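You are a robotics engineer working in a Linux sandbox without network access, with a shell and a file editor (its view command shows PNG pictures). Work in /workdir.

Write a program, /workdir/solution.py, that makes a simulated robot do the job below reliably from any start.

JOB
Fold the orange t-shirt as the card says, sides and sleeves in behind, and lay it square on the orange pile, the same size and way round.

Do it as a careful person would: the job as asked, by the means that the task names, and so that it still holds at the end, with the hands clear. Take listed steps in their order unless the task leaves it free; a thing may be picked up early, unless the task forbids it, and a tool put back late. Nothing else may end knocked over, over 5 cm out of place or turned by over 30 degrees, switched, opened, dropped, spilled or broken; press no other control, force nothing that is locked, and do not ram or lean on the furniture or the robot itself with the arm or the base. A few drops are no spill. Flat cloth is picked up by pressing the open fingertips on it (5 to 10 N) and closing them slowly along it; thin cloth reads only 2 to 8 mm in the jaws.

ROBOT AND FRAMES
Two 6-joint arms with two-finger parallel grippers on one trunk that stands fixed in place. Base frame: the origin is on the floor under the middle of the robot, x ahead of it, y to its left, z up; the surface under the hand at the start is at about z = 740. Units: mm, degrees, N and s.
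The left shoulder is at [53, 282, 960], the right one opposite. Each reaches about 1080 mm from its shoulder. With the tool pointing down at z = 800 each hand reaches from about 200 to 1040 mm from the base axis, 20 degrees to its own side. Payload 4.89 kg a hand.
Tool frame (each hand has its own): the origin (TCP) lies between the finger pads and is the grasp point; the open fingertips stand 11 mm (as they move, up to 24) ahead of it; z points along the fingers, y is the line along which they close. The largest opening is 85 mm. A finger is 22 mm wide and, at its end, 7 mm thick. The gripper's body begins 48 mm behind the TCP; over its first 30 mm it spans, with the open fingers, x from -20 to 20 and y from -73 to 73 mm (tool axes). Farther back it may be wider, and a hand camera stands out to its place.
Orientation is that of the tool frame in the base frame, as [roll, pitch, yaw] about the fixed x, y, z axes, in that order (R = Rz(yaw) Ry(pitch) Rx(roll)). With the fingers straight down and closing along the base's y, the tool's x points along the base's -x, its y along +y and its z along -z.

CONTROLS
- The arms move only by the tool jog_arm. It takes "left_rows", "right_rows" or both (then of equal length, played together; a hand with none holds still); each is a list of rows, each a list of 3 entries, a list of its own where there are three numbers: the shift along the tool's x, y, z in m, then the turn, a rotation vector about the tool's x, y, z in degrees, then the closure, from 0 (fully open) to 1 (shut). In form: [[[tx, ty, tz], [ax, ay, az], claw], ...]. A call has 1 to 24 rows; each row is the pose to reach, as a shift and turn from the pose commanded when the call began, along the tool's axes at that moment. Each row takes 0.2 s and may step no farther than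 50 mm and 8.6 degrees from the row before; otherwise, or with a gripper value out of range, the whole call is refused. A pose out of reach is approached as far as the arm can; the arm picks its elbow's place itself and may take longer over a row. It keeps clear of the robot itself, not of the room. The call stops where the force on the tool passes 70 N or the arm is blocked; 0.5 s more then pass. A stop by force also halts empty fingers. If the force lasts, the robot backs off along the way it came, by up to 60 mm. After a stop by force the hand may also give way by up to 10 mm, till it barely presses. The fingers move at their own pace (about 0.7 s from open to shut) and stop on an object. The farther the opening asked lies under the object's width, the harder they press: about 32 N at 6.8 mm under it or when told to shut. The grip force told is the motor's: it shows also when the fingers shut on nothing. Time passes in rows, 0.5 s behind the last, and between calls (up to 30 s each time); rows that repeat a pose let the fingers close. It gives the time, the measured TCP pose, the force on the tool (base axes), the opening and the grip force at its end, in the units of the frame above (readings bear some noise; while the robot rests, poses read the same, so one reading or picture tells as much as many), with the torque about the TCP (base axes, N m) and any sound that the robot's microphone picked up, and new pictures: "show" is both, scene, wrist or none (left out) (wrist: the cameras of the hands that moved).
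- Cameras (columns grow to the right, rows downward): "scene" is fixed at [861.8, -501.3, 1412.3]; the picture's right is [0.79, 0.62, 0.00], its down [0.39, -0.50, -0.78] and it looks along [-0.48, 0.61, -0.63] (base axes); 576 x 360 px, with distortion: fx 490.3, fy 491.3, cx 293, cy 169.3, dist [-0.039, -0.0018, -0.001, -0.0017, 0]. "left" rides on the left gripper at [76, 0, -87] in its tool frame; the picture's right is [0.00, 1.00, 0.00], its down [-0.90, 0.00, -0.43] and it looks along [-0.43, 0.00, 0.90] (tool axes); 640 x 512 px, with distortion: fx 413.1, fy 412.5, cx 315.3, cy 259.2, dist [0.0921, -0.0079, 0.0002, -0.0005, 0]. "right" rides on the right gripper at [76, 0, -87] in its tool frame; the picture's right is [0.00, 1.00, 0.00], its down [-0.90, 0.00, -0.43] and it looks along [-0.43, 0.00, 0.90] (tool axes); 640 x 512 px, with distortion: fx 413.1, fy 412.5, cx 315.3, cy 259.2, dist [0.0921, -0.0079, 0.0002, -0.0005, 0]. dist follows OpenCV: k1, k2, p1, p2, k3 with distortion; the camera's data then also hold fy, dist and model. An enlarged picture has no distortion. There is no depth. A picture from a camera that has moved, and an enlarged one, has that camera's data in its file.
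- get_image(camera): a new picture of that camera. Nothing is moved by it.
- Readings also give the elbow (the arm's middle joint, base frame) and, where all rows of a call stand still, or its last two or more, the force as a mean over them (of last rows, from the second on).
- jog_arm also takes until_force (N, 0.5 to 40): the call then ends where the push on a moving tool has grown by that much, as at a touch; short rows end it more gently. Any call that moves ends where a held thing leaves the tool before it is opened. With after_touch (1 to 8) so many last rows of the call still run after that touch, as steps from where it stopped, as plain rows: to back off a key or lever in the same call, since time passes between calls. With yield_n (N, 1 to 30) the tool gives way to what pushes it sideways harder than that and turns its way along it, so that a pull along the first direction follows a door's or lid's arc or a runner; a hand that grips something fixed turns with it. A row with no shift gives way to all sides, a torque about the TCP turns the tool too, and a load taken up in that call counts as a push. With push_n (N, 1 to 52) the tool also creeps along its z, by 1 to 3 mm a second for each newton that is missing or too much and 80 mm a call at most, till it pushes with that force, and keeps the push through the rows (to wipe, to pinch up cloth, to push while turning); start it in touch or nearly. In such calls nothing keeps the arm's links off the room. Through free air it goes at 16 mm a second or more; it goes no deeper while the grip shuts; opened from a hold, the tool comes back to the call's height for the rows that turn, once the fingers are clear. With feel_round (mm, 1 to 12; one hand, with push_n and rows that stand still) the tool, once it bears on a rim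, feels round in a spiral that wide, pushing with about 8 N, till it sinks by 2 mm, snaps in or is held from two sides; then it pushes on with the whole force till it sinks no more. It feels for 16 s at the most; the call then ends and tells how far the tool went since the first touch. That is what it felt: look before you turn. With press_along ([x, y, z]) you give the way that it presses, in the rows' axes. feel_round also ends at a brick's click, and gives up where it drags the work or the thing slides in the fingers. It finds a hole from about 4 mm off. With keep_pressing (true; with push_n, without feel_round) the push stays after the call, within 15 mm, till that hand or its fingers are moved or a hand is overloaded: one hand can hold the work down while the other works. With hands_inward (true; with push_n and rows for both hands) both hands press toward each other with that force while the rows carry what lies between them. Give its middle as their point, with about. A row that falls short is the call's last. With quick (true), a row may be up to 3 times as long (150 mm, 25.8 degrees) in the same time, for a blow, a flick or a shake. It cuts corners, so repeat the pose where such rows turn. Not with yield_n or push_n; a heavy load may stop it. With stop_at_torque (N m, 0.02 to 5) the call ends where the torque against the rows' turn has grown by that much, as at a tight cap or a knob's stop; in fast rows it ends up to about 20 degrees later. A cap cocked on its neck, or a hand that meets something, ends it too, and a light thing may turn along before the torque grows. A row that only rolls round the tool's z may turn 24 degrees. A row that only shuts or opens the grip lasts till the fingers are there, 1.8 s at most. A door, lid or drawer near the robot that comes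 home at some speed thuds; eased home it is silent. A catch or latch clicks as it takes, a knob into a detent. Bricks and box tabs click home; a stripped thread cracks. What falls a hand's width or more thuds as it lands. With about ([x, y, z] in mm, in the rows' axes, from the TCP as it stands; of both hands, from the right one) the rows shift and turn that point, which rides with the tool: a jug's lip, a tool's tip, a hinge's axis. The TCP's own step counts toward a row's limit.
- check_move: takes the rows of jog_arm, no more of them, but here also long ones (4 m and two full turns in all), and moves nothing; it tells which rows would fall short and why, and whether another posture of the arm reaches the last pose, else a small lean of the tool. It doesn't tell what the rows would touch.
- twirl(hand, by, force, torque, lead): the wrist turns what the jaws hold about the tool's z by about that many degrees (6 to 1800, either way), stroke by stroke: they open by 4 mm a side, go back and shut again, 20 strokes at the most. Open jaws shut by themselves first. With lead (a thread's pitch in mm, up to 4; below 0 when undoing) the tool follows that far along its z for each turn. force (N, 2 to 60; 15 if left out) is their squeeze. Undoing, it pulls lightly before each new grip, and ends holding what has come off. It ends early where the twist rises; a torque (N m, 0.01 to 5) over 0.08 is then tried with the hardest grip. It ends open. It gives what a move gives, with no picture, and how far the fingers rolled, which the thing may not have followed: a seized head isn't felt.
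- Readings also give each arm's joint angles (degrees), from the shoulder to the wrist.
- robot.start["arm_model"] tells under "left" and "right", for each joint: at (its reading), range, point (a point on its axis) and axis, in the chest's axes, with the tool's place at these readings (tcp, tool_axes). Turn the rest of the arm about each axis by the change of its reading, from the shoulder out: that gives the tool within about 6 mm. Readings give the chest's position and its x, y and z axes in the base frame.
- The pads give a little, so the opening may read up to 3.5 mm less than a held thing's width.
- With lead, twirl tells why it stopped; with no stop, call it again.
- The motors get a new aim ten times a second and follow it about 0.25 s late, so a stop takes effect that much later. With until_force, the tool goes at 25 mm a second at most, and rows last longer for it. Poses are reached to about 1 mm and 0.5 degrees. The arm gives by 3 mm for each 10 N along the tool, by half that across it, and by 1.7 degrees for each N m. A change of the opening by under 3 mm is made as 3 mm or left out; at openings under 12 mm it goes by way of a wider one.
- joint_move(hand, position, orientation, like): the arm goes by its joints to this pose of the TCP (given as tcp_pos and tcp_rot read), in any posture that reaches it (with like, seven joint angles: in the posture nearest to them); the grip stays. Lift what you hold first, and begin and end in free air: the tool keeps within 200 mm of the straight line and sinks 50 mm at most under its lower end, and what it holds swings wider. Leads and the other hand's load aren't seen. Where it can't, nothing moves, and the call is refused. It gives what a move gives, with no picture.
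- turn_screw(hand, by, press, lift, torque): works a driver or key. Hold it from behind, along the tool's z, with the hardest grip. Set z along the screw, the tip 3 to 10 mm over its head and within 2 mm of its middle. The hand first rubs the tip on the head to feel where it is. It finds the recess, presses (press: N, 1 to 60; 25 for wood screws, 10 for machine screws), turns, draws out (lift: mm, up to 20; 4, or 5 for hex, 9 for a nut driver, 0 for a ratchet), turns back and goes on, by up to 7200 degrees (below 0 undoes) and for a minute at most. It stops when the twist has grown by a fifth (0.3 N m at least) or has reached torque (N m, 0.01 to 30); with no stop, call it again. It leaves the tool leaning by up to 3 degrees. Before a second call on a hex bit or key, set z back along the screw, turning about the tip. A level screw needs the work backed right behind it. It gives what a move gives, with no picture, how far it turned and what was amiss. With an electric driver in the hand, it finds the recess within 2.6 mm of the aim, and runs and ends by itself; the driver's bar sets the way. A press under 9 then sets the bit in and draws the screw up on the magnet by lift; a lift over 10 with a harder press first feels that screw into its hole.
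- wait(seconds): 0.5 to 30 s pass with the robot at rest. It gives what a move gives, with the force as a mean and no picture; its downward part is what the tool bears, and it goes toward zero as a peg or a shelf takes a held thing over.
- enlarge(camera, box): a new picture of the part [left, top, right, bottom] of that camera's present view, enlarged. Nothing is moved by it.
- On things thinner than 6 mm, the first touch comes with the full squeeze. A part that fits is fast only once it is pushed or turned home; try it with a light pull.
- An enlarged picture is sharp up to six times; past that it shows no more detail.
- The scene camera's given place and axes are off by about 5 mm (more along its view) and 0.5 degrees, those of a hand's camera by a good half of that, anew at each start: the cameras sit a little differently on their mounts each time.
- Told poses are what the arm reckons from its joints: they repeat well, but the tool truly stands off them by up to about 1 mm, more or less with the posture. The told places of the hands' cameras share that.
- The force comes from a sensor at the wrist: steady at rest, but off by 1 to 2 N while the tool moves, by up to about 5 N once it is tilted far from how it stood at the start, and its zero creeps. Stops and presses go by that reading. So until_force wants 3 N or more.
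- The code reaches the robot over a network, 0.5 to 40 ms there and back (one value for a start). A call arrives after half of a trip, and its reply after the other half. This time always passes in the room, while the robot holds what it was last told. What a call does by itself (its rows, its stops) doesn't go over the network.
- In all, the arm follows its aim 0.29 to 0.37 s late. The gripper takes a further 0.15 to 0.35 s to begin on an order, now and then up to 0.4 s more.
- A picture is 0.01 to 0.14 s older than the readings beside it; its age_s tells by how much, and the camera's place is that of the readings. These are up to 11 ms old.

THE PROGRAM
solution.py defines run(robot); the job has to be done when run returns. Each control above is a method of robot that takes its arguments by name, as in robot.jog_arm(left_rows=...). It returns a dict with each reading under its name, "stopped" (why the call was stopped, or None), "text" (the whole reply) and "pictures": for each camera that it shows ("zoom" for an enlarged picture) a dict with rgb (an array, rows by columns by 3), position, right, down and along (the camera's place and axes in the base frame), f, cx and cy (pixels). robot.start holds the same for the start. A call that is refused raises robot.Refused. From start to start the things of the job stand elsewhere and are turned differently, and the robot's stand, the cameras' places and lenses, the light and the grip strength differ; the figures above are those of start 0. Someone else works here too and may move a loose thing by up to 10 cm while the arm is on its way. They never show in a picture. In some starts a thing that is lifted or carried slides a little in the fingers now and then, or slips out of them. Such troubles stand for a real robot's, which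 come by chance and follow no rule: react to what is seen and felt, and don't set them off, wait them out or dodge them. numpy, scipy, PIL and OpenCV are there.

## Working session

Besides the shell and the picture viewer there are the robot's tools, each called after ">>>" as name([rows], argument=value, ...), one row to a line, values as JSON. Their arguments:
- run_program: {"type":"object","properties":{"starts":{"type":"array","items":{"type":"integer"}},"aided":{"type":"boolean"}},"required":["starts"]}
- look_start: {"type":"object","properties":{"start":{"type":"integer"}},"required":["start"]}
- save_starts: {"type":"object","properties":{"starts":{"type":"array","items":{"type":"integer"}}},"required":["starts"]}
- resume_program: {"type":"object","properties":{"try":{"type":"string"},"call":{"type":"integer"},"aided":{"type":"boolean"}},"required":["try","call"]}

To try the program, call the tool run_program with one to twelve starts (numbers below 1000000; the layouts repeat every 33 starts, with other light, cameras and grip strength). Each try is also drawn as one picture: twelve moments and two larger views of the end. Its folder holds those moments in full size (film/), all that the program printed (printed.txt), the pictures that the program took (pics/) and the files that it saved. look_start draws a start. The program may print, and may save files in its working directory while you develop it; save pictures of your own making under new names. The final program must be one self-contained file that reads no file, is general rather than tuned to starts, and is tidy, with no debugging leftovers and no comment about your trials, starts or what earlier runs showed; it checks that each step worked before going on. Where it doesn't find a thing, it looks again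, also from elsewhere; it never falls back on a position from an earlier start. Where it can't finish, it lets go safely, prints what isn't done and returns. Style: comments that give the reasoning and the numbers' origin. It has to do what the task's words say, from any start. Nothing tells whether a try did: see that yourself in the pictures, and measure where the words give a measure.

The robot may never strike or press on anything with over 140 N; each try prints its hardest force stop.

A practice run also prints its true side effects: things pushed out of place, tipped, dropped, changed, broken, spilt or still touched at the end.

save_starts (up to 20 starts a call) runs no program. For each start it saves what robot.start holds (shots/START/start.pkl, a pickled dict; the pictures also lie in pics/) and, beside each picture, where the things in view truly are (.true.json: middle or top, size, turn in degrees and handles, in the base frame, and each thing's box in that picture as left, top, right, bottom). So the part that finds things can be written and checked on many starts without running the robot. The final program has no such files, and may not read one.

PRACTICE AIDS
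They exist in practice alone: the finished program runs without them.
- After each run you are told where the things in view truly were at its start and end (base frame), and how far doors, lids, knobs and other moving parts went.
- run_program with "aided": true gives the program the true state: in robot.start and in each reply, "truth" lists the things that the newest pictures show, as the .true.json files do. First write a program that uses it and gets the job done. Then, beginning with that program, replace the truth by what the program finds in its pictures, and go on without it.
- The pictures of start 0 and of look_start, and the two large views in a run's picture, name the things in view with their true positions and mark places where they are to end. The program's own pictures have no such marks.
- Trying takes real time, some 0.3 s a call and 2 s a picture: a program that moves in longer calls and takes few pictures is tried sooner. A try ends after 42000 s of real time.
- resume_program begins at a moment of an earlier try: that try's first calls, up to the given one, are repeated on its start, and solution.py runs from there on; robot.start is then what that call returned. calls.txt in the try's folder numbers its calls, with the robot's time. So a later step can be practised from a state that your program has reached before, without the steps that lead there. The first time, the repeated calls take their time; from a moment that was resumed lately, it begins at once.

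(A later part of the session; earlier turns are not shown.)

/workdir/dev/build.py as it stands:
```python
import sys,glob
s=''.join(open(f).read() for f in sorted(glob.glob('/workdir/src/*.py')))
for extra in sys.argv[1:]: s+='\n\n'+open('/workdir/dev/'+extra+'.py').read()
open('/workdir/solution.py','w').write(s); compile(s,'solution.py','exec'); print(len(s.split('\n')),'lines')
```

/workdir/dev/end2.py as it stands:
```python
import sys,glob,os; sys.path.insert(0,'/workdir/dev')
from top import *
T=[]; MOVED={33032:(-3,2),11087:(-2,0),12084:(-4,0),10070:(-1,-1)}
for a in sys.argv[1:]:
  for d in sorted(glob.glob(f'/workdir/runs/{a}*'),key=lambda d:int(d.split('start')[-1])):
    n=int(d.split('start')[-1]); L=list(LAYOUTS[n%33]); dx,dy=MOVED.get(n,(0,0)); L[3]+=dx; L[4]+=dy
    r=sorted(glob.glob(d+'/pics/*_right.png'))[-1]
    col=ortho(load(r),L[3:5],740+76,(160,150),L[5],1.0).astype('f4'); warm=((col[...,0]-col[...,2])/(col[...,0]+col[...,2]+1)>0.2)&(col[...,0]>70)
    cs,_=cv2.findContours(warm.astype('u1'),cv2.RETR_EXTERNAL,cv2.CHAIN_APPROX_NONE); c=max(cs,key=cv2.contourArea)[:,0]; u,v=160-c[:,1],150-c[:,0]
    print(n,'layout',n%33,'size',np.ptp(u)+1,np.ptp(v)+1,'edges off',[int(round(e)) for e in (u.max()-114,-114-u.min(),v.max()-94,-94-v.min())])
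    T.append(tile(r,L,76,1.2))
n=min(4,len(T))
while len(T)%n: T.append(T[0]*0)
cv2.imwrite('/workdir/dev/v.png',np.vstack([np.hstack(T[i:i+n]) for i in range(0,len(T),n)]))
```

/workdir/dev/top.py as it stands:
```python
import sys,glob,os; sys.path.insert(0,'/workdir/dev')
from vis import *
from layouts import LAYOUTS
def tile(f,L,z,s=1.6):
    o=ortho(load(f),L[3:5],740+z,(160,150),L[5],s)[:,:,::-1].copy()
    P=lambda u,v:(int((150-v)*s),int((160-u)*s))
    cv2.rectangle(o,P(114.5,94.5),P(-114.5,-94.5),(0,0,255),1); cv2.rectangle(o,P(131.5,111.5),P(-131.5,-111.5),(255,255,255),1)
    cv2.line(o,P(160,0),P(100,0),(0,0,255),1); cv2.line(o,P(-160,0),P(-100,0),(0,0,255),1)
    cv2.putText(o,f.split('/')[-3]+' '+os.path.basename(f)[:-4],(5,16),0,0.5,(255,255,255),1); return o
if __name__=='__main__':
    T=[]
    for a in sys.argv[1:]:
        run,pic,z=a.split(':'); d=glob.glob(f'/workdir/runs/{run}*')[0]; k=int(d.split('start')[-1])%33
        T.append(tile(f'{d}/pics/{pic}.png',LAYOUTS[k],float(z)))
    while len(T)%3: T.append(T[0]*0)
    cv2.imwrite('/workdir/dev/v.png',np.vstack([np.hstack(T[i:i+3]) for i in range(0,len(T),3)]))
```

View /workdir/dev/v.png

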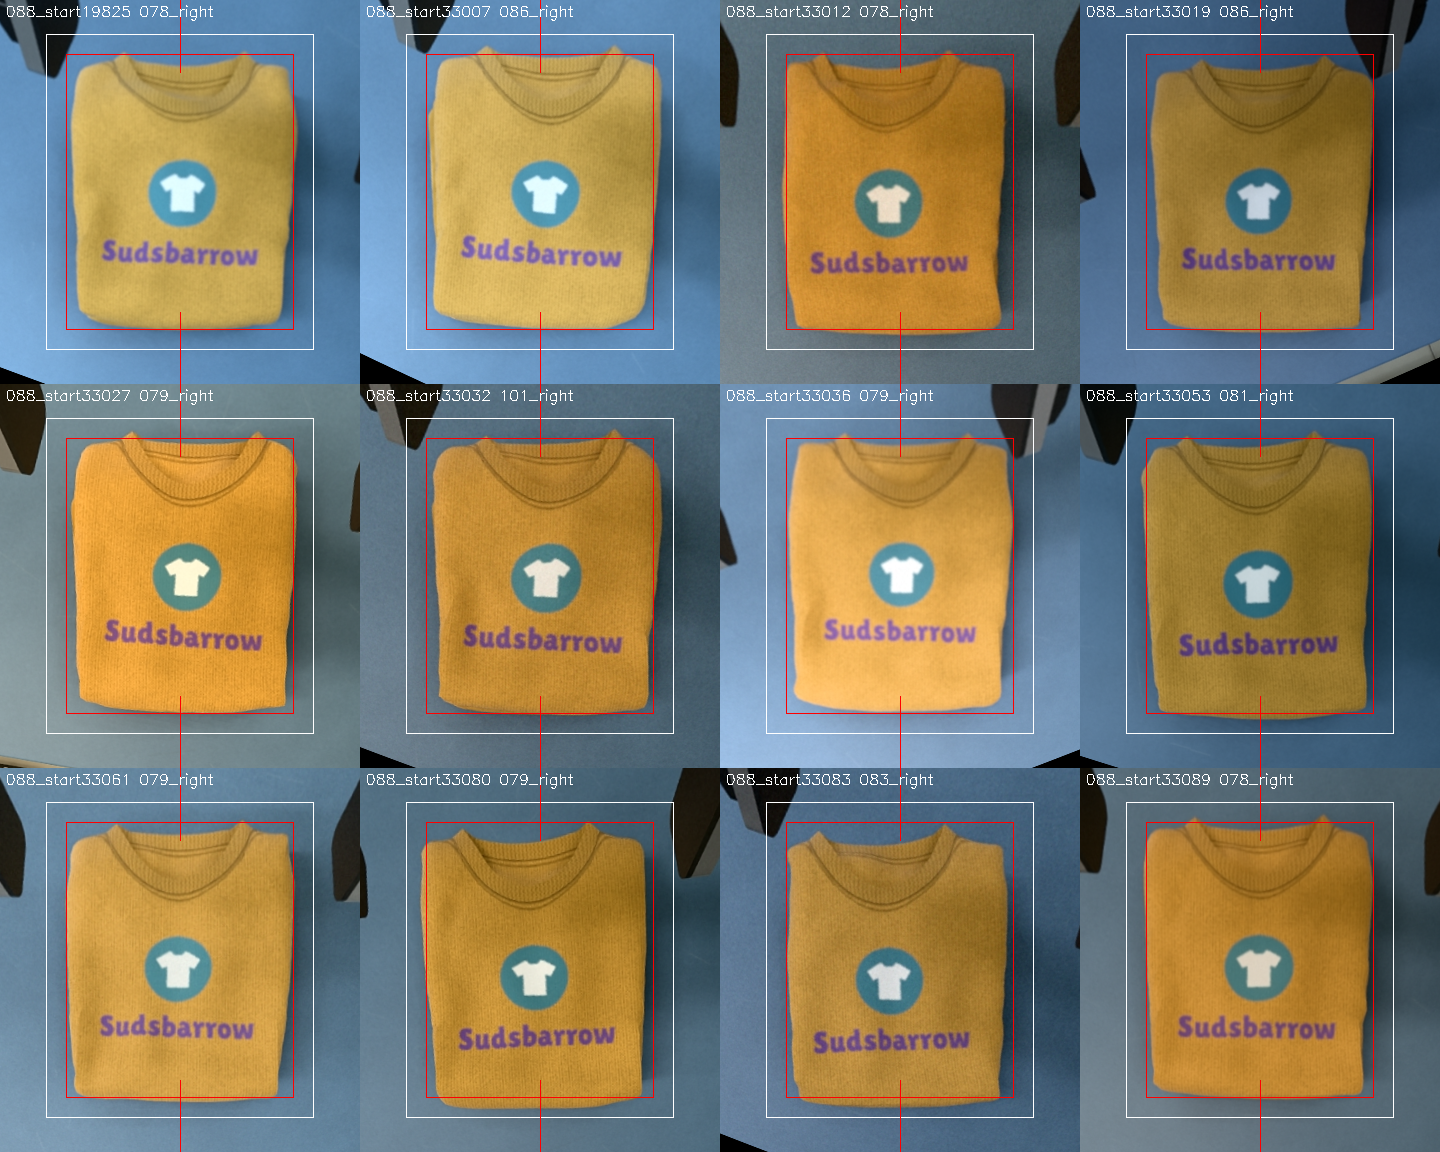

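>>> run_program(starts=[660001,660002,660004,660005,660006,660009,660010,660018,660021,660022,660024,660026], aided=false)

```text
start 660001: the program ran to its end; ended at 163 s after 58 calls; force stops 0; side effects: none; picture: runs/089_start660001/film.png
truly, at the start (base frame, mm): orange t-shirt middle [662.0, 5.0, 742.0], its own corners (two of the hem, then the upper outer ends) [[423.0, -151.0, 742.0], [439.0, 182.0, 742.0], [789.0, 251.0, 743.0], [765.0, -253.0, 743.0]], the middle of its top edge [865.0, -5.0, 742.0], 100% lying open; folded orange t-shirt middle [548.0, -481.0, 792.0], turned -87.0 degrees; folded orange t-shirt middle [555.0, -472.0, 771.0], turned -85.0 degrees; folded orange t-shirt middle [550.0, -481.0, 750.0], turned -88.0 degrees
truly, at the end (base frame, mm): orange t-shirt middle [542.0, -479.0, 814.0], its own corners (two of the hem, then the upper outer ends) [[626.0, -430.0, 807.0], [633.0, -520.0, 807.0], [592.0, -420.0, 817.0], [590.0, -534.0, 814.0]], the middle of its top edge [665.0, -475.0, 802.0], 28% lying open; folded orange t-shirt middle [548.0, -481.0, 792.0], turned -87.0 degrees; folded orange t-shirt middle [555.0, -472.0, 771.0], turned -85.0 degrees; folded orange t-shirt middle [550.0, -481.0, 750.0], turned -88.0 degrees
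The shirt is folded; it lies 6 mm off the middle of the pile and juts out by 2 mm.

start 660002: the program ran to its end; ended at 160 s after 58 calls; force stops 0; side effects: none; picture: runs/089_start660002/film.png
truly, at the start (base frame, mm): orange t-shirt middle [619.0, 65.0, 742.0], its own corners (two of the hem, then the upper outer ends) [[425.0, -144.0, 742.0], [359.0, 183.0, 742.0], [682.0, 335.0, 743.0], [781.0, -160.0, 743.0]], the middle of its top edge [818.0, 105.0, 742.0], 100% lying open; folded orange t-shirt middle [639.0, -355.0, 792.0], turned -95.0 degrees; folded orange t-shirt middle [645.0, -353.0, 771.0], turned -93.0 degrees; folded orange t-shirt middle [639.0, -361.0, 750.0], turned -96.0 degrees
truly, at the end (base frame, mm): orange t-shirt middle [629.0, -355.0, 814.0], its own corners (two of the hem, then the upper outer ends) [[723.0, -321.0, 807.0], [709.0, -411.0, 807.0], [681.0, -305.0, 819.0], [679.0, -413.0, 814.0]], the middle of its top edge [747.0, -366.0, 804.0], 28% lying open; folded orange t-shirt middle [639.0, -355.0, 792.0], turned -95.0 degrees; folded orange t-shirt middle [645.0, -353.0, 771.0], turned -93.0 degrees; folded orange t-shirt middle [639.0, -361.0, 750.0], turned -96.0 degrees
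The shirt is folded; it lies 2 mm off the middle of the pile and juts out by 5 mm.

start 660004: the program ran to its end; ended at 159 s after 58 calls; force stops 0; side effects: none; picture: runs/089_start660004/film.png
truly, at the start (base frame, mm): orange t-shirt middle [699.0, 91.0, 742.0], its own corners (two of the hem, then the upper outer ends) [[472.0, -82.0, 742.0], [463.0, 251.0, 742.0], [807.0, 346.0, 743.0], [821.0, -158.0, 743.0]], the middle of its top edge [902.0, 97.0, 742.0], 100% lying open; folded orange t-shirt middle [514.0, -279.0, 792.0], turned -90.0 degrees; folded orange t-shirt middle [522.0, -273.0, 771.0], turned -89.0 degrees; folded orange t-shirt middle [514.0, -282.0, 750.0], turned -91.0 degrees
truly, at the end (base frame, mm): orange t-shirt middle [509.0, -277.0, 814.0], its own corners (two of the hem, then the upper outer ends) [[599.0, -245.0, 807.0], [601.0, -309.0, 807.0], [554.0, -214.0, 822.0], [561.0, -333.0, 812.0]], the middle of its top edge [629.0, -272.0, 803.0], 28% lying open; folded orange t-shirt middle [522.0, -273.0, 771.0], turned -89.0 degrees; folded orange t-shirt middle [514.0, -282.0, 750.0], turned -91.0 degrees
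The shirt is folded; it lies 3 mm off the middle of the pile and juts out by 1 mm.

start 660005: the program ran to its end; ended at 187 s after 69 calls; force stops 0; side effects: none; picture: runs/089_start660005/film.png
truly, at the start (base frame, mm): orange t-shirt middle [520.0, -61.0, 742.0], its own corners (two of the hem, then the upper outer ends) [[283.0, -219.0, 742.0], [295.0, 114.0, 742.0], [644.0, 187.0, 743.0], [626.0, -318.0, 743.0]], the middle of its top edge [723.0, -69.0, 742.0], 100% lying open; folded orange t-shirt middle [521.0, -560.0, 792.0], turned -115.0 degrees; folded orange t-shirt middle [526.0, -555.0, 771.0], turned -114.0 degrees; folded orange t-shirt middle [518.0, -557.0, 750.0], turned -117.0 degrees
truly, at the end (base frame, mm): orange t-shirt middle [515.0, -559.0, 813.0], its own corners (two of the hem, then the upper outer ends) [[616.0, -567.0, 808.0], [581.0, -630.0, 808.0], [579.0, -532.0, 815.0], [538.0, -626.0, 814.0]], the middle of its top edge [626.0, -600.0, 803.0], 29% lying open
The shirt is folded; it lies 2 mm off the middle of the pile and juts out by 3 mm.

start 660006: the program ran to its end; ended at 187 s after 69 calls; force stops 0; side effects: none; picture: runs/089_start660006/film.png
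truly, at the start (base frame, mm): orange t-shirt middle [621.0, -25.0, 742.0], its own corners (two of the hem, then the upper outer ends) [[400.0, -205.0, 742.0], [380.0, 128.0, 742.0], [721.0, 234.0, 743.0], [751.0, -270.0, 743.0]], the middle of its top edge [824.0, -13.0, 742.0], 100% lying open; folded orange t-shirt middle [703.0, -498.0, 792.0], turned -63.0 degrees; folded orange t-shirt middle [705.0, -496.0, 771.0], turned -62.0 degrees; folded orange t-shirt middle [703.0, -504.0, 750.0], turned -65.0 degrees
truly, at the end (base frame, mm): orange t-shirt middle [697.0, -498.0, 813.0], its own corners (two of the hem, then the upper outer ends) [[755.0, -427.0, 808.0], [785.0, -512.0, 817.0], [724.0, -433.0, 819.0], [764.0, -520.0, 818.0]], the middle of its top edge [808.0, -451.0, 799.0], 29% lying open; folded orange t-shirt middle [699.0, -498.0, 792.0], turned -64.0 degrees; folded orange t-shirt middle [701.0, -495.0, 771.0], turned -63.0 degrees; folded orange t-shirt middle [699.0, -501.0, 750.0], turned -65.0 degrees
The shirt is folded; it lies 7 mm off the middle of the pile and juts out by 2 mm.

start 660009: the program ran to its end; ended at 168 s after 61 calls; force stops 0; side effects: none; picture: runs/089_start660009/film.png
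truly, at the start (base frame, mm): orange t-shirt middle [722.0, -81.0, 742.0], its own corners (two of the hem, then the upper outer ends) [[486.0, -241.0, 742.0], [496.0, 92.0, 742.0], [844.0, 167.0, 743.0], [829.0, -337.0, 743.0]], the middle of its top edge [925.0, -87.0, 742.0], 100% lying open; folded orange t-shirt middle [595.0, -422.0, 792.0], turned -81.0 degrees; folded orange t-shirt middle [601.0, -411.0, 771.0], turned -80.0 degrees; folded orange t-shirt middle [597.0, -418.0, 750.0], turned -82.0 degrees
truly, at the end (base frame, mm): orange t-shirt middle [589.0, -424.0, 813.0], its own corners (two of the hem, then the upper outer ends) [[679.0, -382.0, 806.0], [685.0, -441.0, 808.0], [622.0, -355.0, 825.0], [644.0, -467.0, 812.0]], the middle of its top edge [707.0, -405.0, 804.0], 28% lying open; folded orange t-shirt middle [601.0, -411.0, 771.0], turned -80.0 degrees; folded orange t-shirt middle [597.0, -418.0, 750.0], turned -82.0 degrees
The shirt is folded; it lies 4 mm off the middle of the pile and juts out by 2 mm.

start 660010: the program ran to its end; ended at 160 s after 58 calls; force stops 0; side effects: none; picture: runs/089_start660010/film.png
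truly, at the start (base frame, mm): orange t-shirt middle [561.0, 45.0, 742.0], its own corners (two of the hem, then the upper outer ends) [[292.0, -49.0, 742.0], [386.0, 270.0, 742.0], [741.0, 255.0, 743.0], [600.0, -229.0, 743.0]], the middle of its top edge [755.0, -12.0, 742.0], 100% lying open; folded orange t-shirt middle [494.0, -372.0, 792.0], turned -100.0 degrees; folded orange t-shirt middle [500.0, -374.0, 771.0], turned -99.0 degrees; folded orange t-shirt middle [493.0, -380.0, 750.0], turned -101.0 degrees
truly, at the end (base frame, mm): orange t-shirt middle [486.0, -371.0, 814.0], its own corners (two of the hem, then the upper outer ends) [[580.0, -340.0, 808.0], [557.0, -427.0, 811.0], [549.0, -339.0, 820.0], [535.0, -423.0, 815.0]], the middle of its top edge [601.0, -401.0, 804.0], 29% lying open; folded orange t-shirt middle [494.0, -372.0, 792.0], turned -100.0 degrees; folded orange t-shirt middle [500.0, -374.0, 771.0], turned -99.0 degrees; folded orange t-shirt middle [493.0, -380.0, 750.0], turned -101.0 degrees
The shirt is folded; it lies 8 mm off the middle of the pile and juts out by 5 mm.

start 660018: the program ran to its end; ended at 159 s after 58 calls; force stops 0; side effects: none; picture: runs/089_start660018/film.png
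truly, at the start (base frame, mm): orange t-shirt middle [730.0, 92.0, 742.0], its own corners (two of the hem, then the upper outer ends) [[505.0, -84.0, 742.0], [492.0, 249.0, 742.0], [835.0, 349.0, 743.0], [855.0, -155.0, 743.0]], the middle of its top edge [933.0, 100.0, 742.0], 100% lying open; folded orange t-shirt middle [599.0, -353.0, 792.0], turned -95.0 degrees; folded orange t-shirt middle [605.0, -352.0, 771.0], turned -94.0 degrees; folded orange t-shirt middle [599.0, -360.0, 750.0], turned -97.0 degrees
truly, at the end (base frame, mm): orange t-shirt middle [596.0, -353.0, 814.0], its own corners (two of the hem, then the upper outer ends) [[675.0, -324.0, 817.0], [677.0, -399.0, 808.0], [654.0, -305.0, 821.0], [643.0, -411.0, 817.0]], the middle of its top edge [714.0, -370.0, 803.0], 28% lying open; folded orange t-shirt middle [599.0, -353.0, 792.0], turned -95.0 degrees; folded orange t-shirt middle [605.0, -352.0, 771.0], turned -94.0 degrees; folded orange t-shirt middle [599.0, -360.0, 750.0], turned -97.0 degrees
The shirt is folded; it lies 5 mm off the middle of the pile and juts out by 1 mm.

start 660021: the program ran to its end; ended at 161 s after 58 calls; force stops 0; side effects: none; picture: runs/089_start660021/film.png
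truly, at the start (base frame, mm): orange t-shirt middle [561.0, 130.0, 742.0], its own corners (two of the hem, then the upper outer ends) [[367.0, -79.0, 742.0], [301.0, 247.0, 742.0], [623.0, 400.0, 743.0], [724.0, -94.0, 743.0]], the middle of its top edge [760.0, 171.0, 742.0], 100% lying open; folded orange t-shirt middle [523.0, -271.0, 792.0], turned -73.0 degrees; folded orange t-shirt middle [527.0, -264.0, 771.0], turned -72.0 degrees; folded orange t-shirt middle [524.0, -270.0, 750.0], turned -74.0 degrees
truly, at the end (base frame, mm): orange t-shirt middle [516.0, -273.0, 814.0], its own corners (two of the hem, then the upper outer ends) [[596.0, -221.0, 808.0], [612.0, -284.0, 807.0], [559.0, -211.0, 817.0], [566.0, -319.0, 814.0]], the middle of its top edge [630.0, -240.0, 804.0], 28% lying open; folded orange t-shirt middle [523.0, -271.0, 792.0], turned -73.0 degrees; folded orange t-shirt middle [527.0, -264.0, 771.0], turned -72.0 degrees; folded orange t-shirt middle [524.0, -270.0, 750.0], turned -74.0 degrees
The shirt is folded; it lies 3 mm off the middle of the pile and juts out by 3 mm.

start 660022: the program ran to its end; ended at 186 s after 69 calls; force stops 0; side effects: none; picture: runs/089_start660022/film.png
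truly, at the start (base frame, mm): orange t-shirt middle [647.0, -50.0, 742.0], its own corners (two of the hem, then the upper outer ends) [[413.0, -213.0, 742.0], [418.0, 120.0, 742.0], [766.0, 200.0, 743.0], [758.0, -304.0, 743.0]], the middle of its top edge [850.0, -53.0, 742.0], 100% lying open; folded orange t-shirt middle [653.0, -503.0, 792.0], turned -64.0 degrees; folded orange t-shirt middle [656.0, -501.0, 771.0], turned -63.0 degrees; folded orange t-shirt middle [654.0, -508.0, 750.0], turned -66.0 degrees
truly, at the end (base frame, mm): orange t-shirt middle [646.0, -503.0, 814.0], its own corners (two of the hem, then the upper outer ends) [[710.0, -416.0, 805.0], [728.0, -497.0, 809.0], [675.0, -437.0, 822.0], [719.0, -517.0, 813.0]], the middle of its top edge [756.0, -459.0, 799.0], 29% lying open; folded orange t-shirt middle [647.0, -505.0, 792.0], turned -64.0 degrees; folded orange t-shirt middle [647.0, -510.0, 750.0], turned -65.0 degrees
The shirt is folded; it lies 8 mm off the middle of the pile and juts out by 3 mm.

start 660024: the program ran to its end; ended at 167 s after 58 calls; force stops 0; side effects: none; picture: runs/089_start660024/film.png
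truly, at the start (base frame, mm): orange t-shirt middle [631.0, 127.0, 742.0], its own corners (two of the hem, then the upper outer ends) [[442.0, -86.0, 742.0], [369.0, 239.0, 742.0], [687.0, 398.0, 743.0], [798.0, -94.0, 743.0]], the middle of its top edge [829.0, 172.0, 742.0], 100% lying open; folded orange t-shirt middle [584.0, -357.0, 792.0], turned -98.0 degrees; folded orange t-shirt middle [589.0, -358.0, 771.0], turned -97.0 degrees; folded orange t-shirt middle [583.0, -365.0, 750.0], turned -99.0 degrees
truly, at the end (base frame, mm): orange t-shirt middle [577.0, -354.0, 814.0], its own corners (two of the hem, then the upper outer ends) [[675.0, -337.0, 809.0], [659.0, -400.0, 808.0], [633.0, -309.0, 817.0], [602.0, -410.0, 815.0]], the middle of its top edge [692.0, -373.0, 804.0], 28% lying open
The shirt is folded; it lies 2 mm off the middle of the pile and juts out by 0 mm.

start 660026: the program ran to its end; ended at 159 s after 58 calls; force stops 0; side effects: none; picture: runs/089_start660026/film.png
truly, at the start (base frame, mm): orange t-shirt middle [622.0, -48.0, 742.0], its own corners (two of the hem, then the upper outer ends) [[381.0, -201.0, 742.0], [401.0, 132.0, 742.0], [752.0, 197.0, 743.0], [722.0, -307.0, 743.0]], the middle of its top edge [825.0, -60.0, 742.0], 100% lying open; folded orange t-shirt middle [558.0, -450.0, 792.0], turned -95.0 degrees; folded orange t-shirt middle [563.0, -449.0, 771.0], turned -94.0 degrees; folded orange t-shirt middle [557.0, -456.0, 750.0], turned -97.0 degrees
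truly, at the end (base frame, mm): orange t-shirt middle [552.0, -450.0, 813.0], its own corners (two of the hem, then the upper outer ends) [[645.0, -439.0, 809.0], [638.0, -492.0, 807.0], [611.0, -405.0, 816.0], [593.0, -506.0, 813.0]], the middle of its top edge [670.0, -464.0, 803.0], 29% lying open; folded orange t-shirt middle [558.0, -450.0, 792.0], turned -95.0 degrees; folded orange t-shirt middle [563.0, -449.0, 771.0], turned -94.0 degrees; folded orange t-shirt middle [557.0, -456.0, 750.0], turned -97.0 degrees
The shirt is folded; it lies 3 mm off the middle of the pile and juts out by 1 mm.
```

```bash
cd /workdir && cp solution.py dev/final_089.py && cmp solution.py runs/089_start660026/solution.py && sed -i 's/MOVED={/MOVED={660006:(-4,0),660022:(-6,-2),/' dev/end2.py && python3 dev/end2.py 089; for d in runs/089*; do echo $d $(tail -1 $d/calls.txt); done; cat runs/08[89]*/printed.txt | grep -vc "^The shirt is folded"
```

```text
660001 layout 1 size 232 186 edges off [6, -3, 0, -3]
660002 layout 2 size 233 187 edges off [2, 2, -3, 1]
660004 layout 4 size 232 181 edges off [4, -1, -5, -3]
660005 layout 5 size 236 196 edges off [3, 4, 5, 2]
660006 layout 6 size 228 188 edges off [3, -4, -6, 5]
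660009 layout 9 size 234 183 edges off [4, 1, -6, 0]
660010 layout 10 size 242 197 edges off [6, 7, 3, 5]
660018 layout 18 size 230 186 edges off [2, -1, -6, 3]
660021 layout 21 size 228 187 edges off [-1, 0, -9, 7]
660022 layout 22 size 232 190 edges off [3, 0, 1, 0]
660024 layout 24 size 232 188 edges off [1, 2, -5, 4]
660026 layout 26 size 240 196 edges off [8, 3, 1, 6]
runs/089_start660001 58 163.4 s jog_arm
runs/089_start660002 58 159.9 s jog_arm
runs/089_start660004 58 159.4 s jog_arm
runs/089_start660005 69 187.1 s jog_arm
runs/089_start660006 69 187.3 s jog_arm
runs/089_start660009 61 168.5 s jog_arm
runs/089_start660010 58 159.8 s jog_arm
runs/089_start660018 58 158.9 s jog_arm
runs/089_start660021 58 160.8 s jog_arm
runs/089_start660022 69 185.8 s jog_arm
runs/089_start660024 58 166.9 s jog_arm
runs/089_start660026 58 158.7 s jog_arm
0
```

View /workdir/dev/v.png

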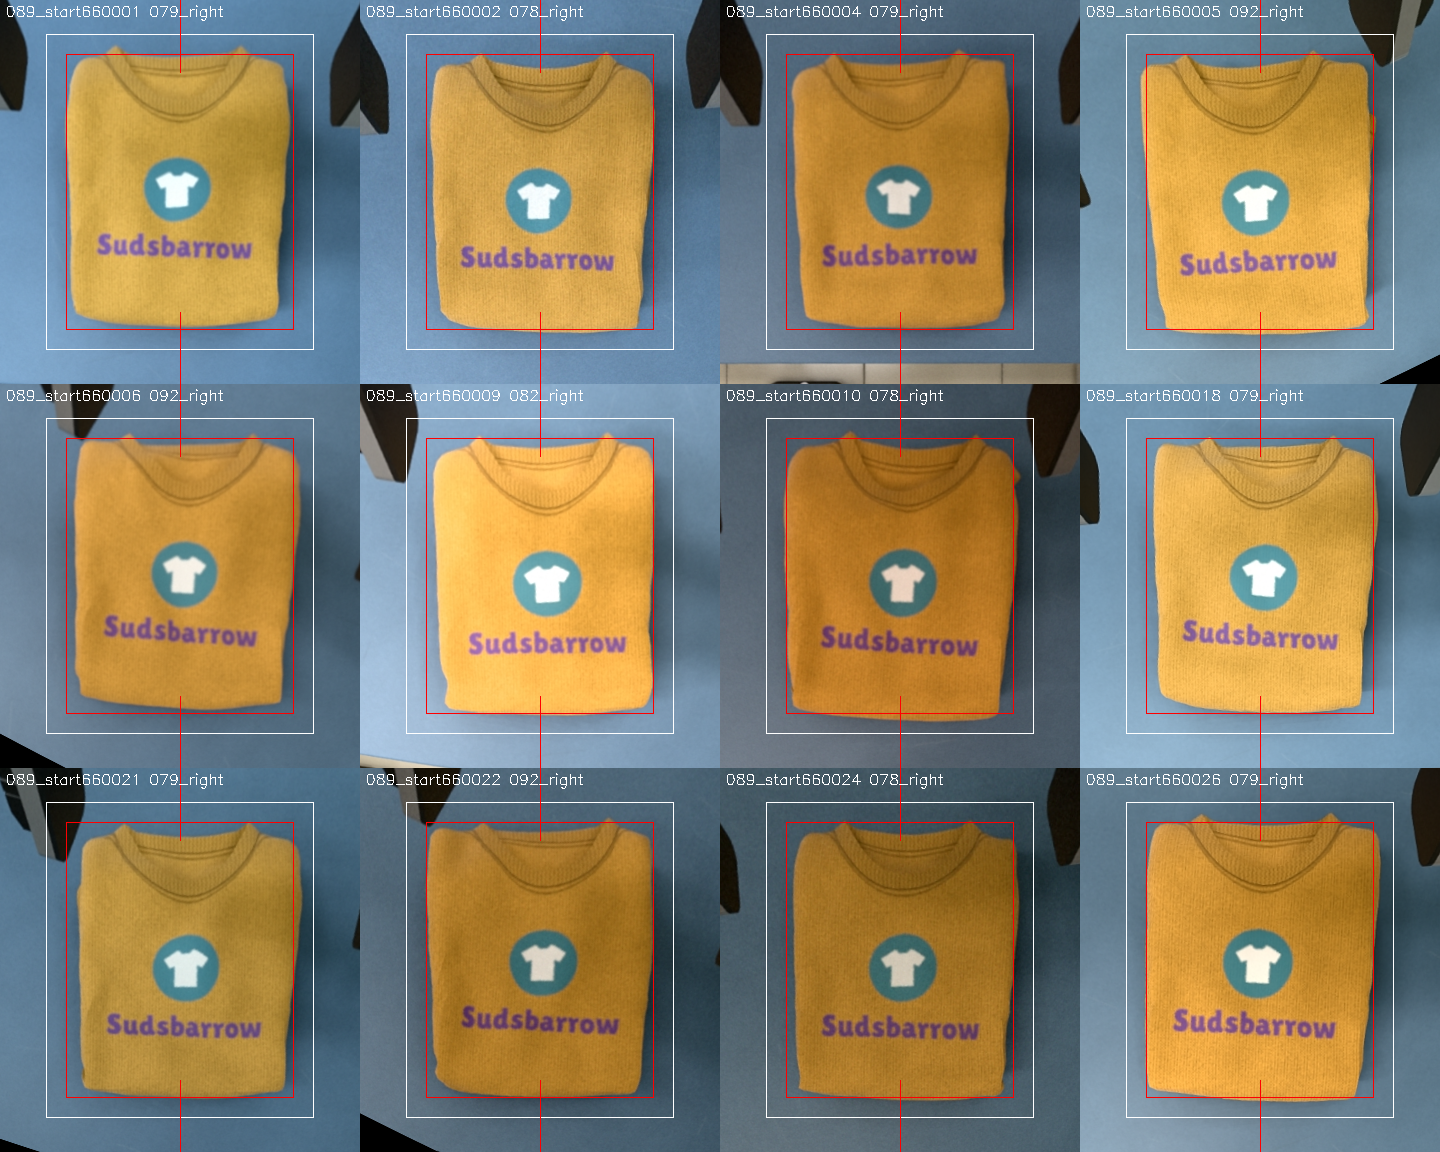

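```bash
cd /workdir && python3 dev/build.py log measure && tail -8 solution.py
```

```text
1176 lines

def run(robot):
    job = Job(_counted(robot)); t = _truth(robot.start)
    if not t: t = _truth(robot.get_image(camera='right'))
    t = t[0]; print('END top', t['top_z'], 'centre', t['centre'], 'neck', t['neck'])
    top, _ = find_print(View(robot.get_image(camera='right')['pictures']['right'], np.zeros(3), white_balance(robot.get_image(camera='right')['pictures']['right'])), 85)
    c = Frame(t['centre'], top.yaw).moved(6, 0)
    stereo(job, c, 'z')
```

>>> resume_program(try="089_start660026", call=58, aided=true)

```text
start 660026: the program ran to its end; ended at 165 s after 7 calls; force stops 0; side effects: none; picture: runs/090_start660026/film.png
truly, at the start (base frame, mm): orange t-shirt middle [622.0, -48.0, 742.0], its own corners (two of the hem, then the upper outer ends) [[381.0, -201.0, 742.0], [401.0, 132.0, 742.0], [752.0, 197.0, 743.0], [722.0, -307.0, 743.0]], the middle of its top edge [825.0, -60.0, 742.0], 100% lying open; folded orange t-shirt middle [558.0, -450.0, 792.0], turned -95.0 degrees; folded orange t-shirt middle [563.0, -449.0, 771.0], turned -94.0 degrees; folded orange t-shirt middle [557.0, -456.0, 750.0], turned -97.0 degrees
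truly, at the end (base frame, mm): orange t-shirt middle [552.0, -450.0, 813.0], its own corners (two of the hem, then the upper outer ends) [[645.0, -439.0, 809.0], [638.0, -492.0, 807.0], [611.0, -405.0, 816.0], [593.0, -506.0, 813.0]], the middle of its top edge [670.0, -464.0, 803.0], 29% lying open; folded orange t-shirt middle [558.0, -450.0, 792.0], turned -95.0 degrees; folded orange t-shirt middle [563.0, -449.0, 771.0], turned -94.0 degrees; folded orange t-shirt middle [557.0, -456.0, 750.0], turned -97.0 degrees
END top 827.0 centre [552.0, -450.0, 813.0] neck [670.0, -464.0, 803.0]
```

>>> resume_program(try="089_start660024", call=58, aided=true)

```text
start 660024: the program ran to its end; ended at 174 s after 7 calls; force stops 0; side effects: none; picture: runs/091_start660024/film.png
truly, at the start (base frame, mm): orange t-shirt middle [631.0, 127.0, 742.0], its own corners (two of the hem, then the upper outer ends) [[442.0, -86.0, 742.0], [369.0, 239.0, 742.0], [687.0, 398.0, 743.0], [798.0, -94.0, 743.0]], the middle of its top edge [829.0, 172.0, 742.0], 100% lying open; folded orange t-shirt middle [584.0, -357.0, 792.0], turned -98.0 degrees; folded orange t-shirt middle [589.0, -358.0, 771.0], turned -97.0 degrees; folded orange t-shirt middle [583.0, -365.0, 750.0], turned -99.0 degrees
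truly, at the end (base frame, mm): orange t-shirt middle [577.0, -354.0, 814.0], its own corners (two of the hem, then the upper outer ends) [[675.0, -337.0, 809.0], [659.0, -400.0, 808.0], [633.0, -309.0, 817.0], [602.0, -410.0, 815.0]], the middle of its top edge [692.0, -373.0, 804.0], 28% lying open
END top 829.0 centre [577.0, -354.0, 814.0] neck [692.0, -373.0, 804.0]
```

>>> resume_program(try="089_start660022", call=69, aided=true)

```text
start 660022: the program ran to its end; ended at 193 s after 7 calls; force stops 0; side effects: none; picture: runs/092_start660022/film.png
truly, at the start (base frame, mm): orange t-shirt middle [647.0, -50.0, 742.0], its own corners (two of the hem, then the upper outer ends) [[413.0, -213.0, 742.0], [418.0, 120.0, 742.0], [766.0, 200.0, 743.0], [758.0, -304.0, 743.0]], the middle of its top edge [850.0, -53.0, 742.0], 100% lying open; folded orange t-shirt middle [653.0, -503.0, 792.0], turned -64.0 degrees; folded orange t-shirt middle [656.0, -501.0, 771.0], turned -63.0 degrees; folded orange t-shirt middle [654.0, -508.0, 750.0], turned -66.0 degrees
truly, at the end (base frame, mm): orange t-shirt middle [646.0, -503.0, 814.0], its own corners (two of the hem, then the upper outer ends) [[710.0, -416.0, 805.0], [728.0, -497.0, 809.0], [675.0, -437.0, 822.0], [719.0, -517.0, 813.0]], the middle of its top edge [756.0, -459.0, 799.0], 29% lying open
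END top 834.0 centre [646.0, -503.0, 814.0] neck [756.0, -459.0, 799.0]
```

>>> resume_program(try="089_start660021", call=58, aided=true)

```text
start 660021: the program ran to its end; ended at 168 s after 7 calls; force stops 0; side effects: none; picture: runs/093_start660021/film.png
truly, at the start (base frame, mm): orange t-shirt middle [561.0, 130.0, 742.0], its own corners (two of the hem, then the upper outer ends) [[367.0, -79.0, 742.0], [301.0, 247.0, 742.0], [623.0, 400.0, 743.0], [724.0, -94.0, 743.0]], the middle of its top edge [760.0, 171.0, 742.0], 100% lying open; folded orange t-shirt middle [523.0, -271.0, 792.0], turned -73.0 degrees; folded orange t-shirt middle [527.0, -264.0, 771.0], turned -72.0 degrees; folded orange t-shirt middle [524.0, -270.0, 750.0], turned -74.0 degrees
truly, at the end (base frame, mm): orange t-shirt middle [516.0, -273.0, 814.0], its own corners (two of the hem, then the upper outer ends) [[596.0, -221.0, 808.0], [612.0, -284.0, 807.0], [559.0, -211.0, 817.0], [566.0, -319.0, 814.0]], the middle of its top edge [630.0, -240.0, 804.0], 28% lying open; folded orange t-shirt middle [523.0, -271.0, 792.0], turned -73.0 degrees; folded orange t-shirt middle [527.0, -264.0, 771.0], turned -72.0 degrees; folded orange t-shirt middle [524.0, -270.0, 750.0], turned -74.0 degrees
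END top 831.0 centre [516.0, -273.0, 814.0] neck [630.0, -240.0, 804.0]
```

>>> resume_program(try="089_start660018", call=58, aided=true)

```text
start 660018: the program ran to its end; ended at 166 s after 7 calls; force stops 0; side effects: none; picture: runs/094_start660018/film.png
truly, at the start (base frame, mm): orange t-shirt middle [730.0, 92.0, 742.0], its own corners (two of the hem, then the upper outer ends) [[505.0, -84.0, 742.0], [492.0, 249.0, 742.0], [835.0, 349.0, 743.0], [855.0, -155.0, 743.0]], the middle of its top edge [933.0, 100.0, 742.0], 100% lying open; folded orange t-shirt middle [599.0, -353.0, 792.0], turned -95.0 degrees; folded orange t-shirt middle [605.0, -352.0, 771.0], turned -94.0 degrees; folded orange t-shirt middle [599.0, -360.0, 750.0], turned -97.0 degrees
truly, at the end (base frame, mm): orange t-shirt middle [596.0, -353.0, 814.0], its own corners (two of the hem, then the upper outer ends) [[675.0, -324.0, 817.0], [677.0, -399.0, 808.0], [654.0, -305.0, 821.0], [643.0, -411.0, 817.0]], the middle of its top edge [714.0, -370.0, 803.0], 28% lying open; folded orange t-shirt middle [599.0, -353.0, 792.0], turned -95.0 degrees; folded orange t-shirt middle [605.0, -352.0, 771.0], turned -94.0 degrees; folded orange t-shirt middle [599.0, -360.0, 750.0], turned -97.0 degrees
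END top 830.0 centre [596.0, -353.0, 814.0] neck [714.0, -370.0, 803.0]
```

>>> resume_program(try="089_start660010", call=58, aided=true)

```text
start 660010: the program ran to its end; ended at 167 s after 7 calls; force stops 0; side effects: none; picture: runs/095_start660010/film.png
truly, at the start (base frame, mm): orange t-shirt middle [561.0, 45.0, 742.0], its own corners (two of the hem, then the upper outer ends) [[292.0, -49.0, 742.0], [386.0, 270.0, 742.0], [741.0, 255.0, 743.0], [600.0, -229.0, 743.0]], the middle of its top edge [755.0, -12.0, 742.0], 100% lying open; folded orange t-shirt middle [494.0, -372.0, 792.0], turned -100.0 degrees; folded orange t-shirt middle [500.0, -374.0, 771.0], turned -99.0 degrees; folded orange t-shirt middle [493.0, -380.0, 750.0], turned -101.0 degrees
truly, at the end (base frame, mm): orange t-shirt middle [486.0, -371.0, 814.0], its own corners (two of the hem, then the upper outer ends) [[580.0, -340.0, 808.0], [557.0, -427.0, 811.0], [549.0, -339.0, 820.0], [535.0, -423.0, 815.0]], the middle of its top edge [601.0, -401.0, 804.0], 29% lying open; folded orange t-shirt middle [494.0, -372.0, 792.0], turned -100.0 degrees; folded orange t-shirt middle [500.0, -374.0, 771.0], turned -99.0 degrees; folded orange t-shirt middle [493.0, -380.0, 750.0], turned -101.0 degrees
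END top 834.0 centre [486.0, -371.0, 814.0] neck [601.0, -401.0, 804.0]
```

>>> resume_program(try="089_start660009", call=61, aided=true)

```text
start 660009: the program ran to its end; ended at 176 s after 7 calls; force stops 0; side effects: none; picture: runs/096_start660009/film.png
truly, at the start (base frame, mm): orange t-shirt middle [722.0, -81.0, 742.0], its own corners (two of the hem, then the upper outer ends) [[486.0, -241.0, 742.0], [496.0, 92.0, 742.0], [844.0, 167.0, 743.0], [829.0, -337.0, 743.0]], the middle of its top edge [925.0, -87.0, 742.0], 100% lying open; folded orange t-shirt middle [595.0, -422.0, 792.0], turned -81.0 degrees; folded orange t-shirt middle [601.0, -411.0, 771.0], turned -80.0 degrees; folded orange t-shirt middle [597.0, -418.0, 750.0], turned -82.0 degrees
truly, at the end (base frame, mm): orange t-shirt middle [589.0, -424.0, 813.0], its own corners (two of the hem, then the upper outer ends) [[679.0, -382.0, 806.0], [685.0, -441.0, 808.0], [622.0, -355.0, 825.0], [644.0, -467.0, 812.0]], the middle of its top edge [707.0, -405.0, 804.0], 28% lying open; folded orange t-shirt middle [601.0, -411.0, 771.0], turned -80.0 degrees; folded orange t-shirt middle [597.0, -418.0, 750.0], turned -82.0 degrees
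END top 829.0 centre [589.0, -424.0, 813.0] neck [707.0, -405.0, 804.0]
```

>>> resume_program(try="089_start660006", call=69, aided=true)

```text
start 660006: the program ran to its end; ended at 195 s after 7 calls; force stops 0; side effects: none; picture: runs/097_start660006/film.png
truly, at the start (base frame, mm): orange t-shirt middle [621.0, -25.0, 742.0], its own corners (two of the hem, then the upper outer ends) [[400.0, -205.0, 742.0], [380.0, 128.0, 742.0], [721.0, 234.0, 743.0], [751.0, -270.0, 743.0]], the middle of its top edge [824.0, -13.0, 742.0], 100% lying open; folded orange t-shirt middle [703.0, -498.0, 792.0], turned -63.0 degrees; folded orange t-shirt middle [705.0, -496.0, 771.0], turned -62.0 degrees; folded orange t-shirt middle [703.0, -504.0, 750.0], turned -65.0 degrees
truly, at the end (base frame, mm): orange t-shirt middle [697.0, -498.0, 813.0], its own corners (two of the hem, then the upper outer ends) [[755.0, -427.0, 808.0], [785.0, -512.0, 817.0], [724.0, -433.0, 819.0], [764.0, -520.0, 818.0]], the middle of its top edge [808.0, -451.0, 799.0], 29% lying open; folded orange t-shirt middle [699.0, -498.0, 792.0], turned -64.0 degrees; folded orange t-shirt middle [701.0, -495.0, 771.0], turned -63.0 degrees; folded orange t-shirt middle [699.0, -501.0, 750.0], turned -65.0 degrees
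END top 833.0 centre [697.0, -498.0, 813.0] neck [808.0, -451.0, 799.0]
```

>>> resume_program(try="089_start660005", call=69, aided=true)

```text
start 660005: the program ran to its end; ended at 194 s after 7 calls; force stops 0; side effects: none; picture: runs/098_start660005/film.png
truly, at the start (base frame, mm): orange t-shirt middle [520.0, -61.0, 742.0], its own corners (two of the hem, then the upper outer ends) [[283.0, -219.0, 742.0], [295.0, 114.0, 742.0], [644.0, 187.0, 743.0], [626.0, -318.0, 743.0]], the middle of its top edge [723.0, -69.0, 742.0], 100% lying open; folded orange t-shirt middle [521.0, -560.0, 792.0], turned -115.0 degrees; folded orange t-shirt middle [526.0, -555.0, 771.0], turned -114.0 degrees; folded orange t-shirt middle [518.0, -557.0, 750.0], turned -117.0 degrees
truly, at the end (base frame, mm): orange t-shirt middle [515.0, -559.0, 813.0], its own corners (two of the hem, then the upper outer ends) [[616.0, -567.0, 808.0], [581.0, -630.0, 808.0], [579.0, -532.0, 815.0], [538.0, -626.0, 814.0]], the middle of its top edge [626.0, -600.0, 803.0], 29% lying open
END top 830.0 centre [515.0, -559.0, 813.0] neck [626.0, -600.0, 803.0]
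```

>>> resume_program(try="089_start660004", call=58, aided=true)

```text
start 660004: the program ran to its end; ended at 167 s after 7 calls; force stops 0; side effects: none; picture: runs/099_start660004/film.png
truly, at the start (base frame, mm): orange t-shirt middle [699.0, 91.0, 742.0], its own corners (two of the hem, then the upper outer ends) [[472.0, -82.0, 742.0], [463.0, 251.0, 742.0], [807.0, 346.0, 743.0], [821.0, -158.0, 743.0]], the middle of its top edge [902.0, 97.0, 742.0], 100% lying open; folded orange t-shirt middle [514.0, -279.0, 792.0], turned -90.0 degrees; folded orange t-shirt middle [522.0, -273.0, 771.0], turned -89.0 degrees; folded orange t-shirt middle [514.0, -282.0, 750.0], turned -91.0 degrees
truly, at the end (base frame, mm): orange t-shirt middle [509.0, -277.0, 814.0], its own corners (two of the hem, then the upper outer ends) [[599.0, -245.0, 807.0], [601.0, -309.0, 807.0], [554.0, -214.0, 822.0], [561.0, -333.0, 812.0]], the middle of its top edge [629.0, -272.0, 803.0], 28% lying open; folded orange t-shirt middle [522.0, -273.0, 771.0], turned -89.0 degrees; folded orange t-shirt middle [514.0, -282.0, 750.0], turned -91.0 degrees
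END top 830.0 centre [509.0, -277.0, 814.0] neck [629.0, -272.0, 803.0]
```

```bash
cd /workdir && python3 dev/build.py && cmp solution.py runs/089_start660026/solution.py && cmp solution.py dev/final_089.py && echo "final restored"
```

```text
1077 lines
final restored
```

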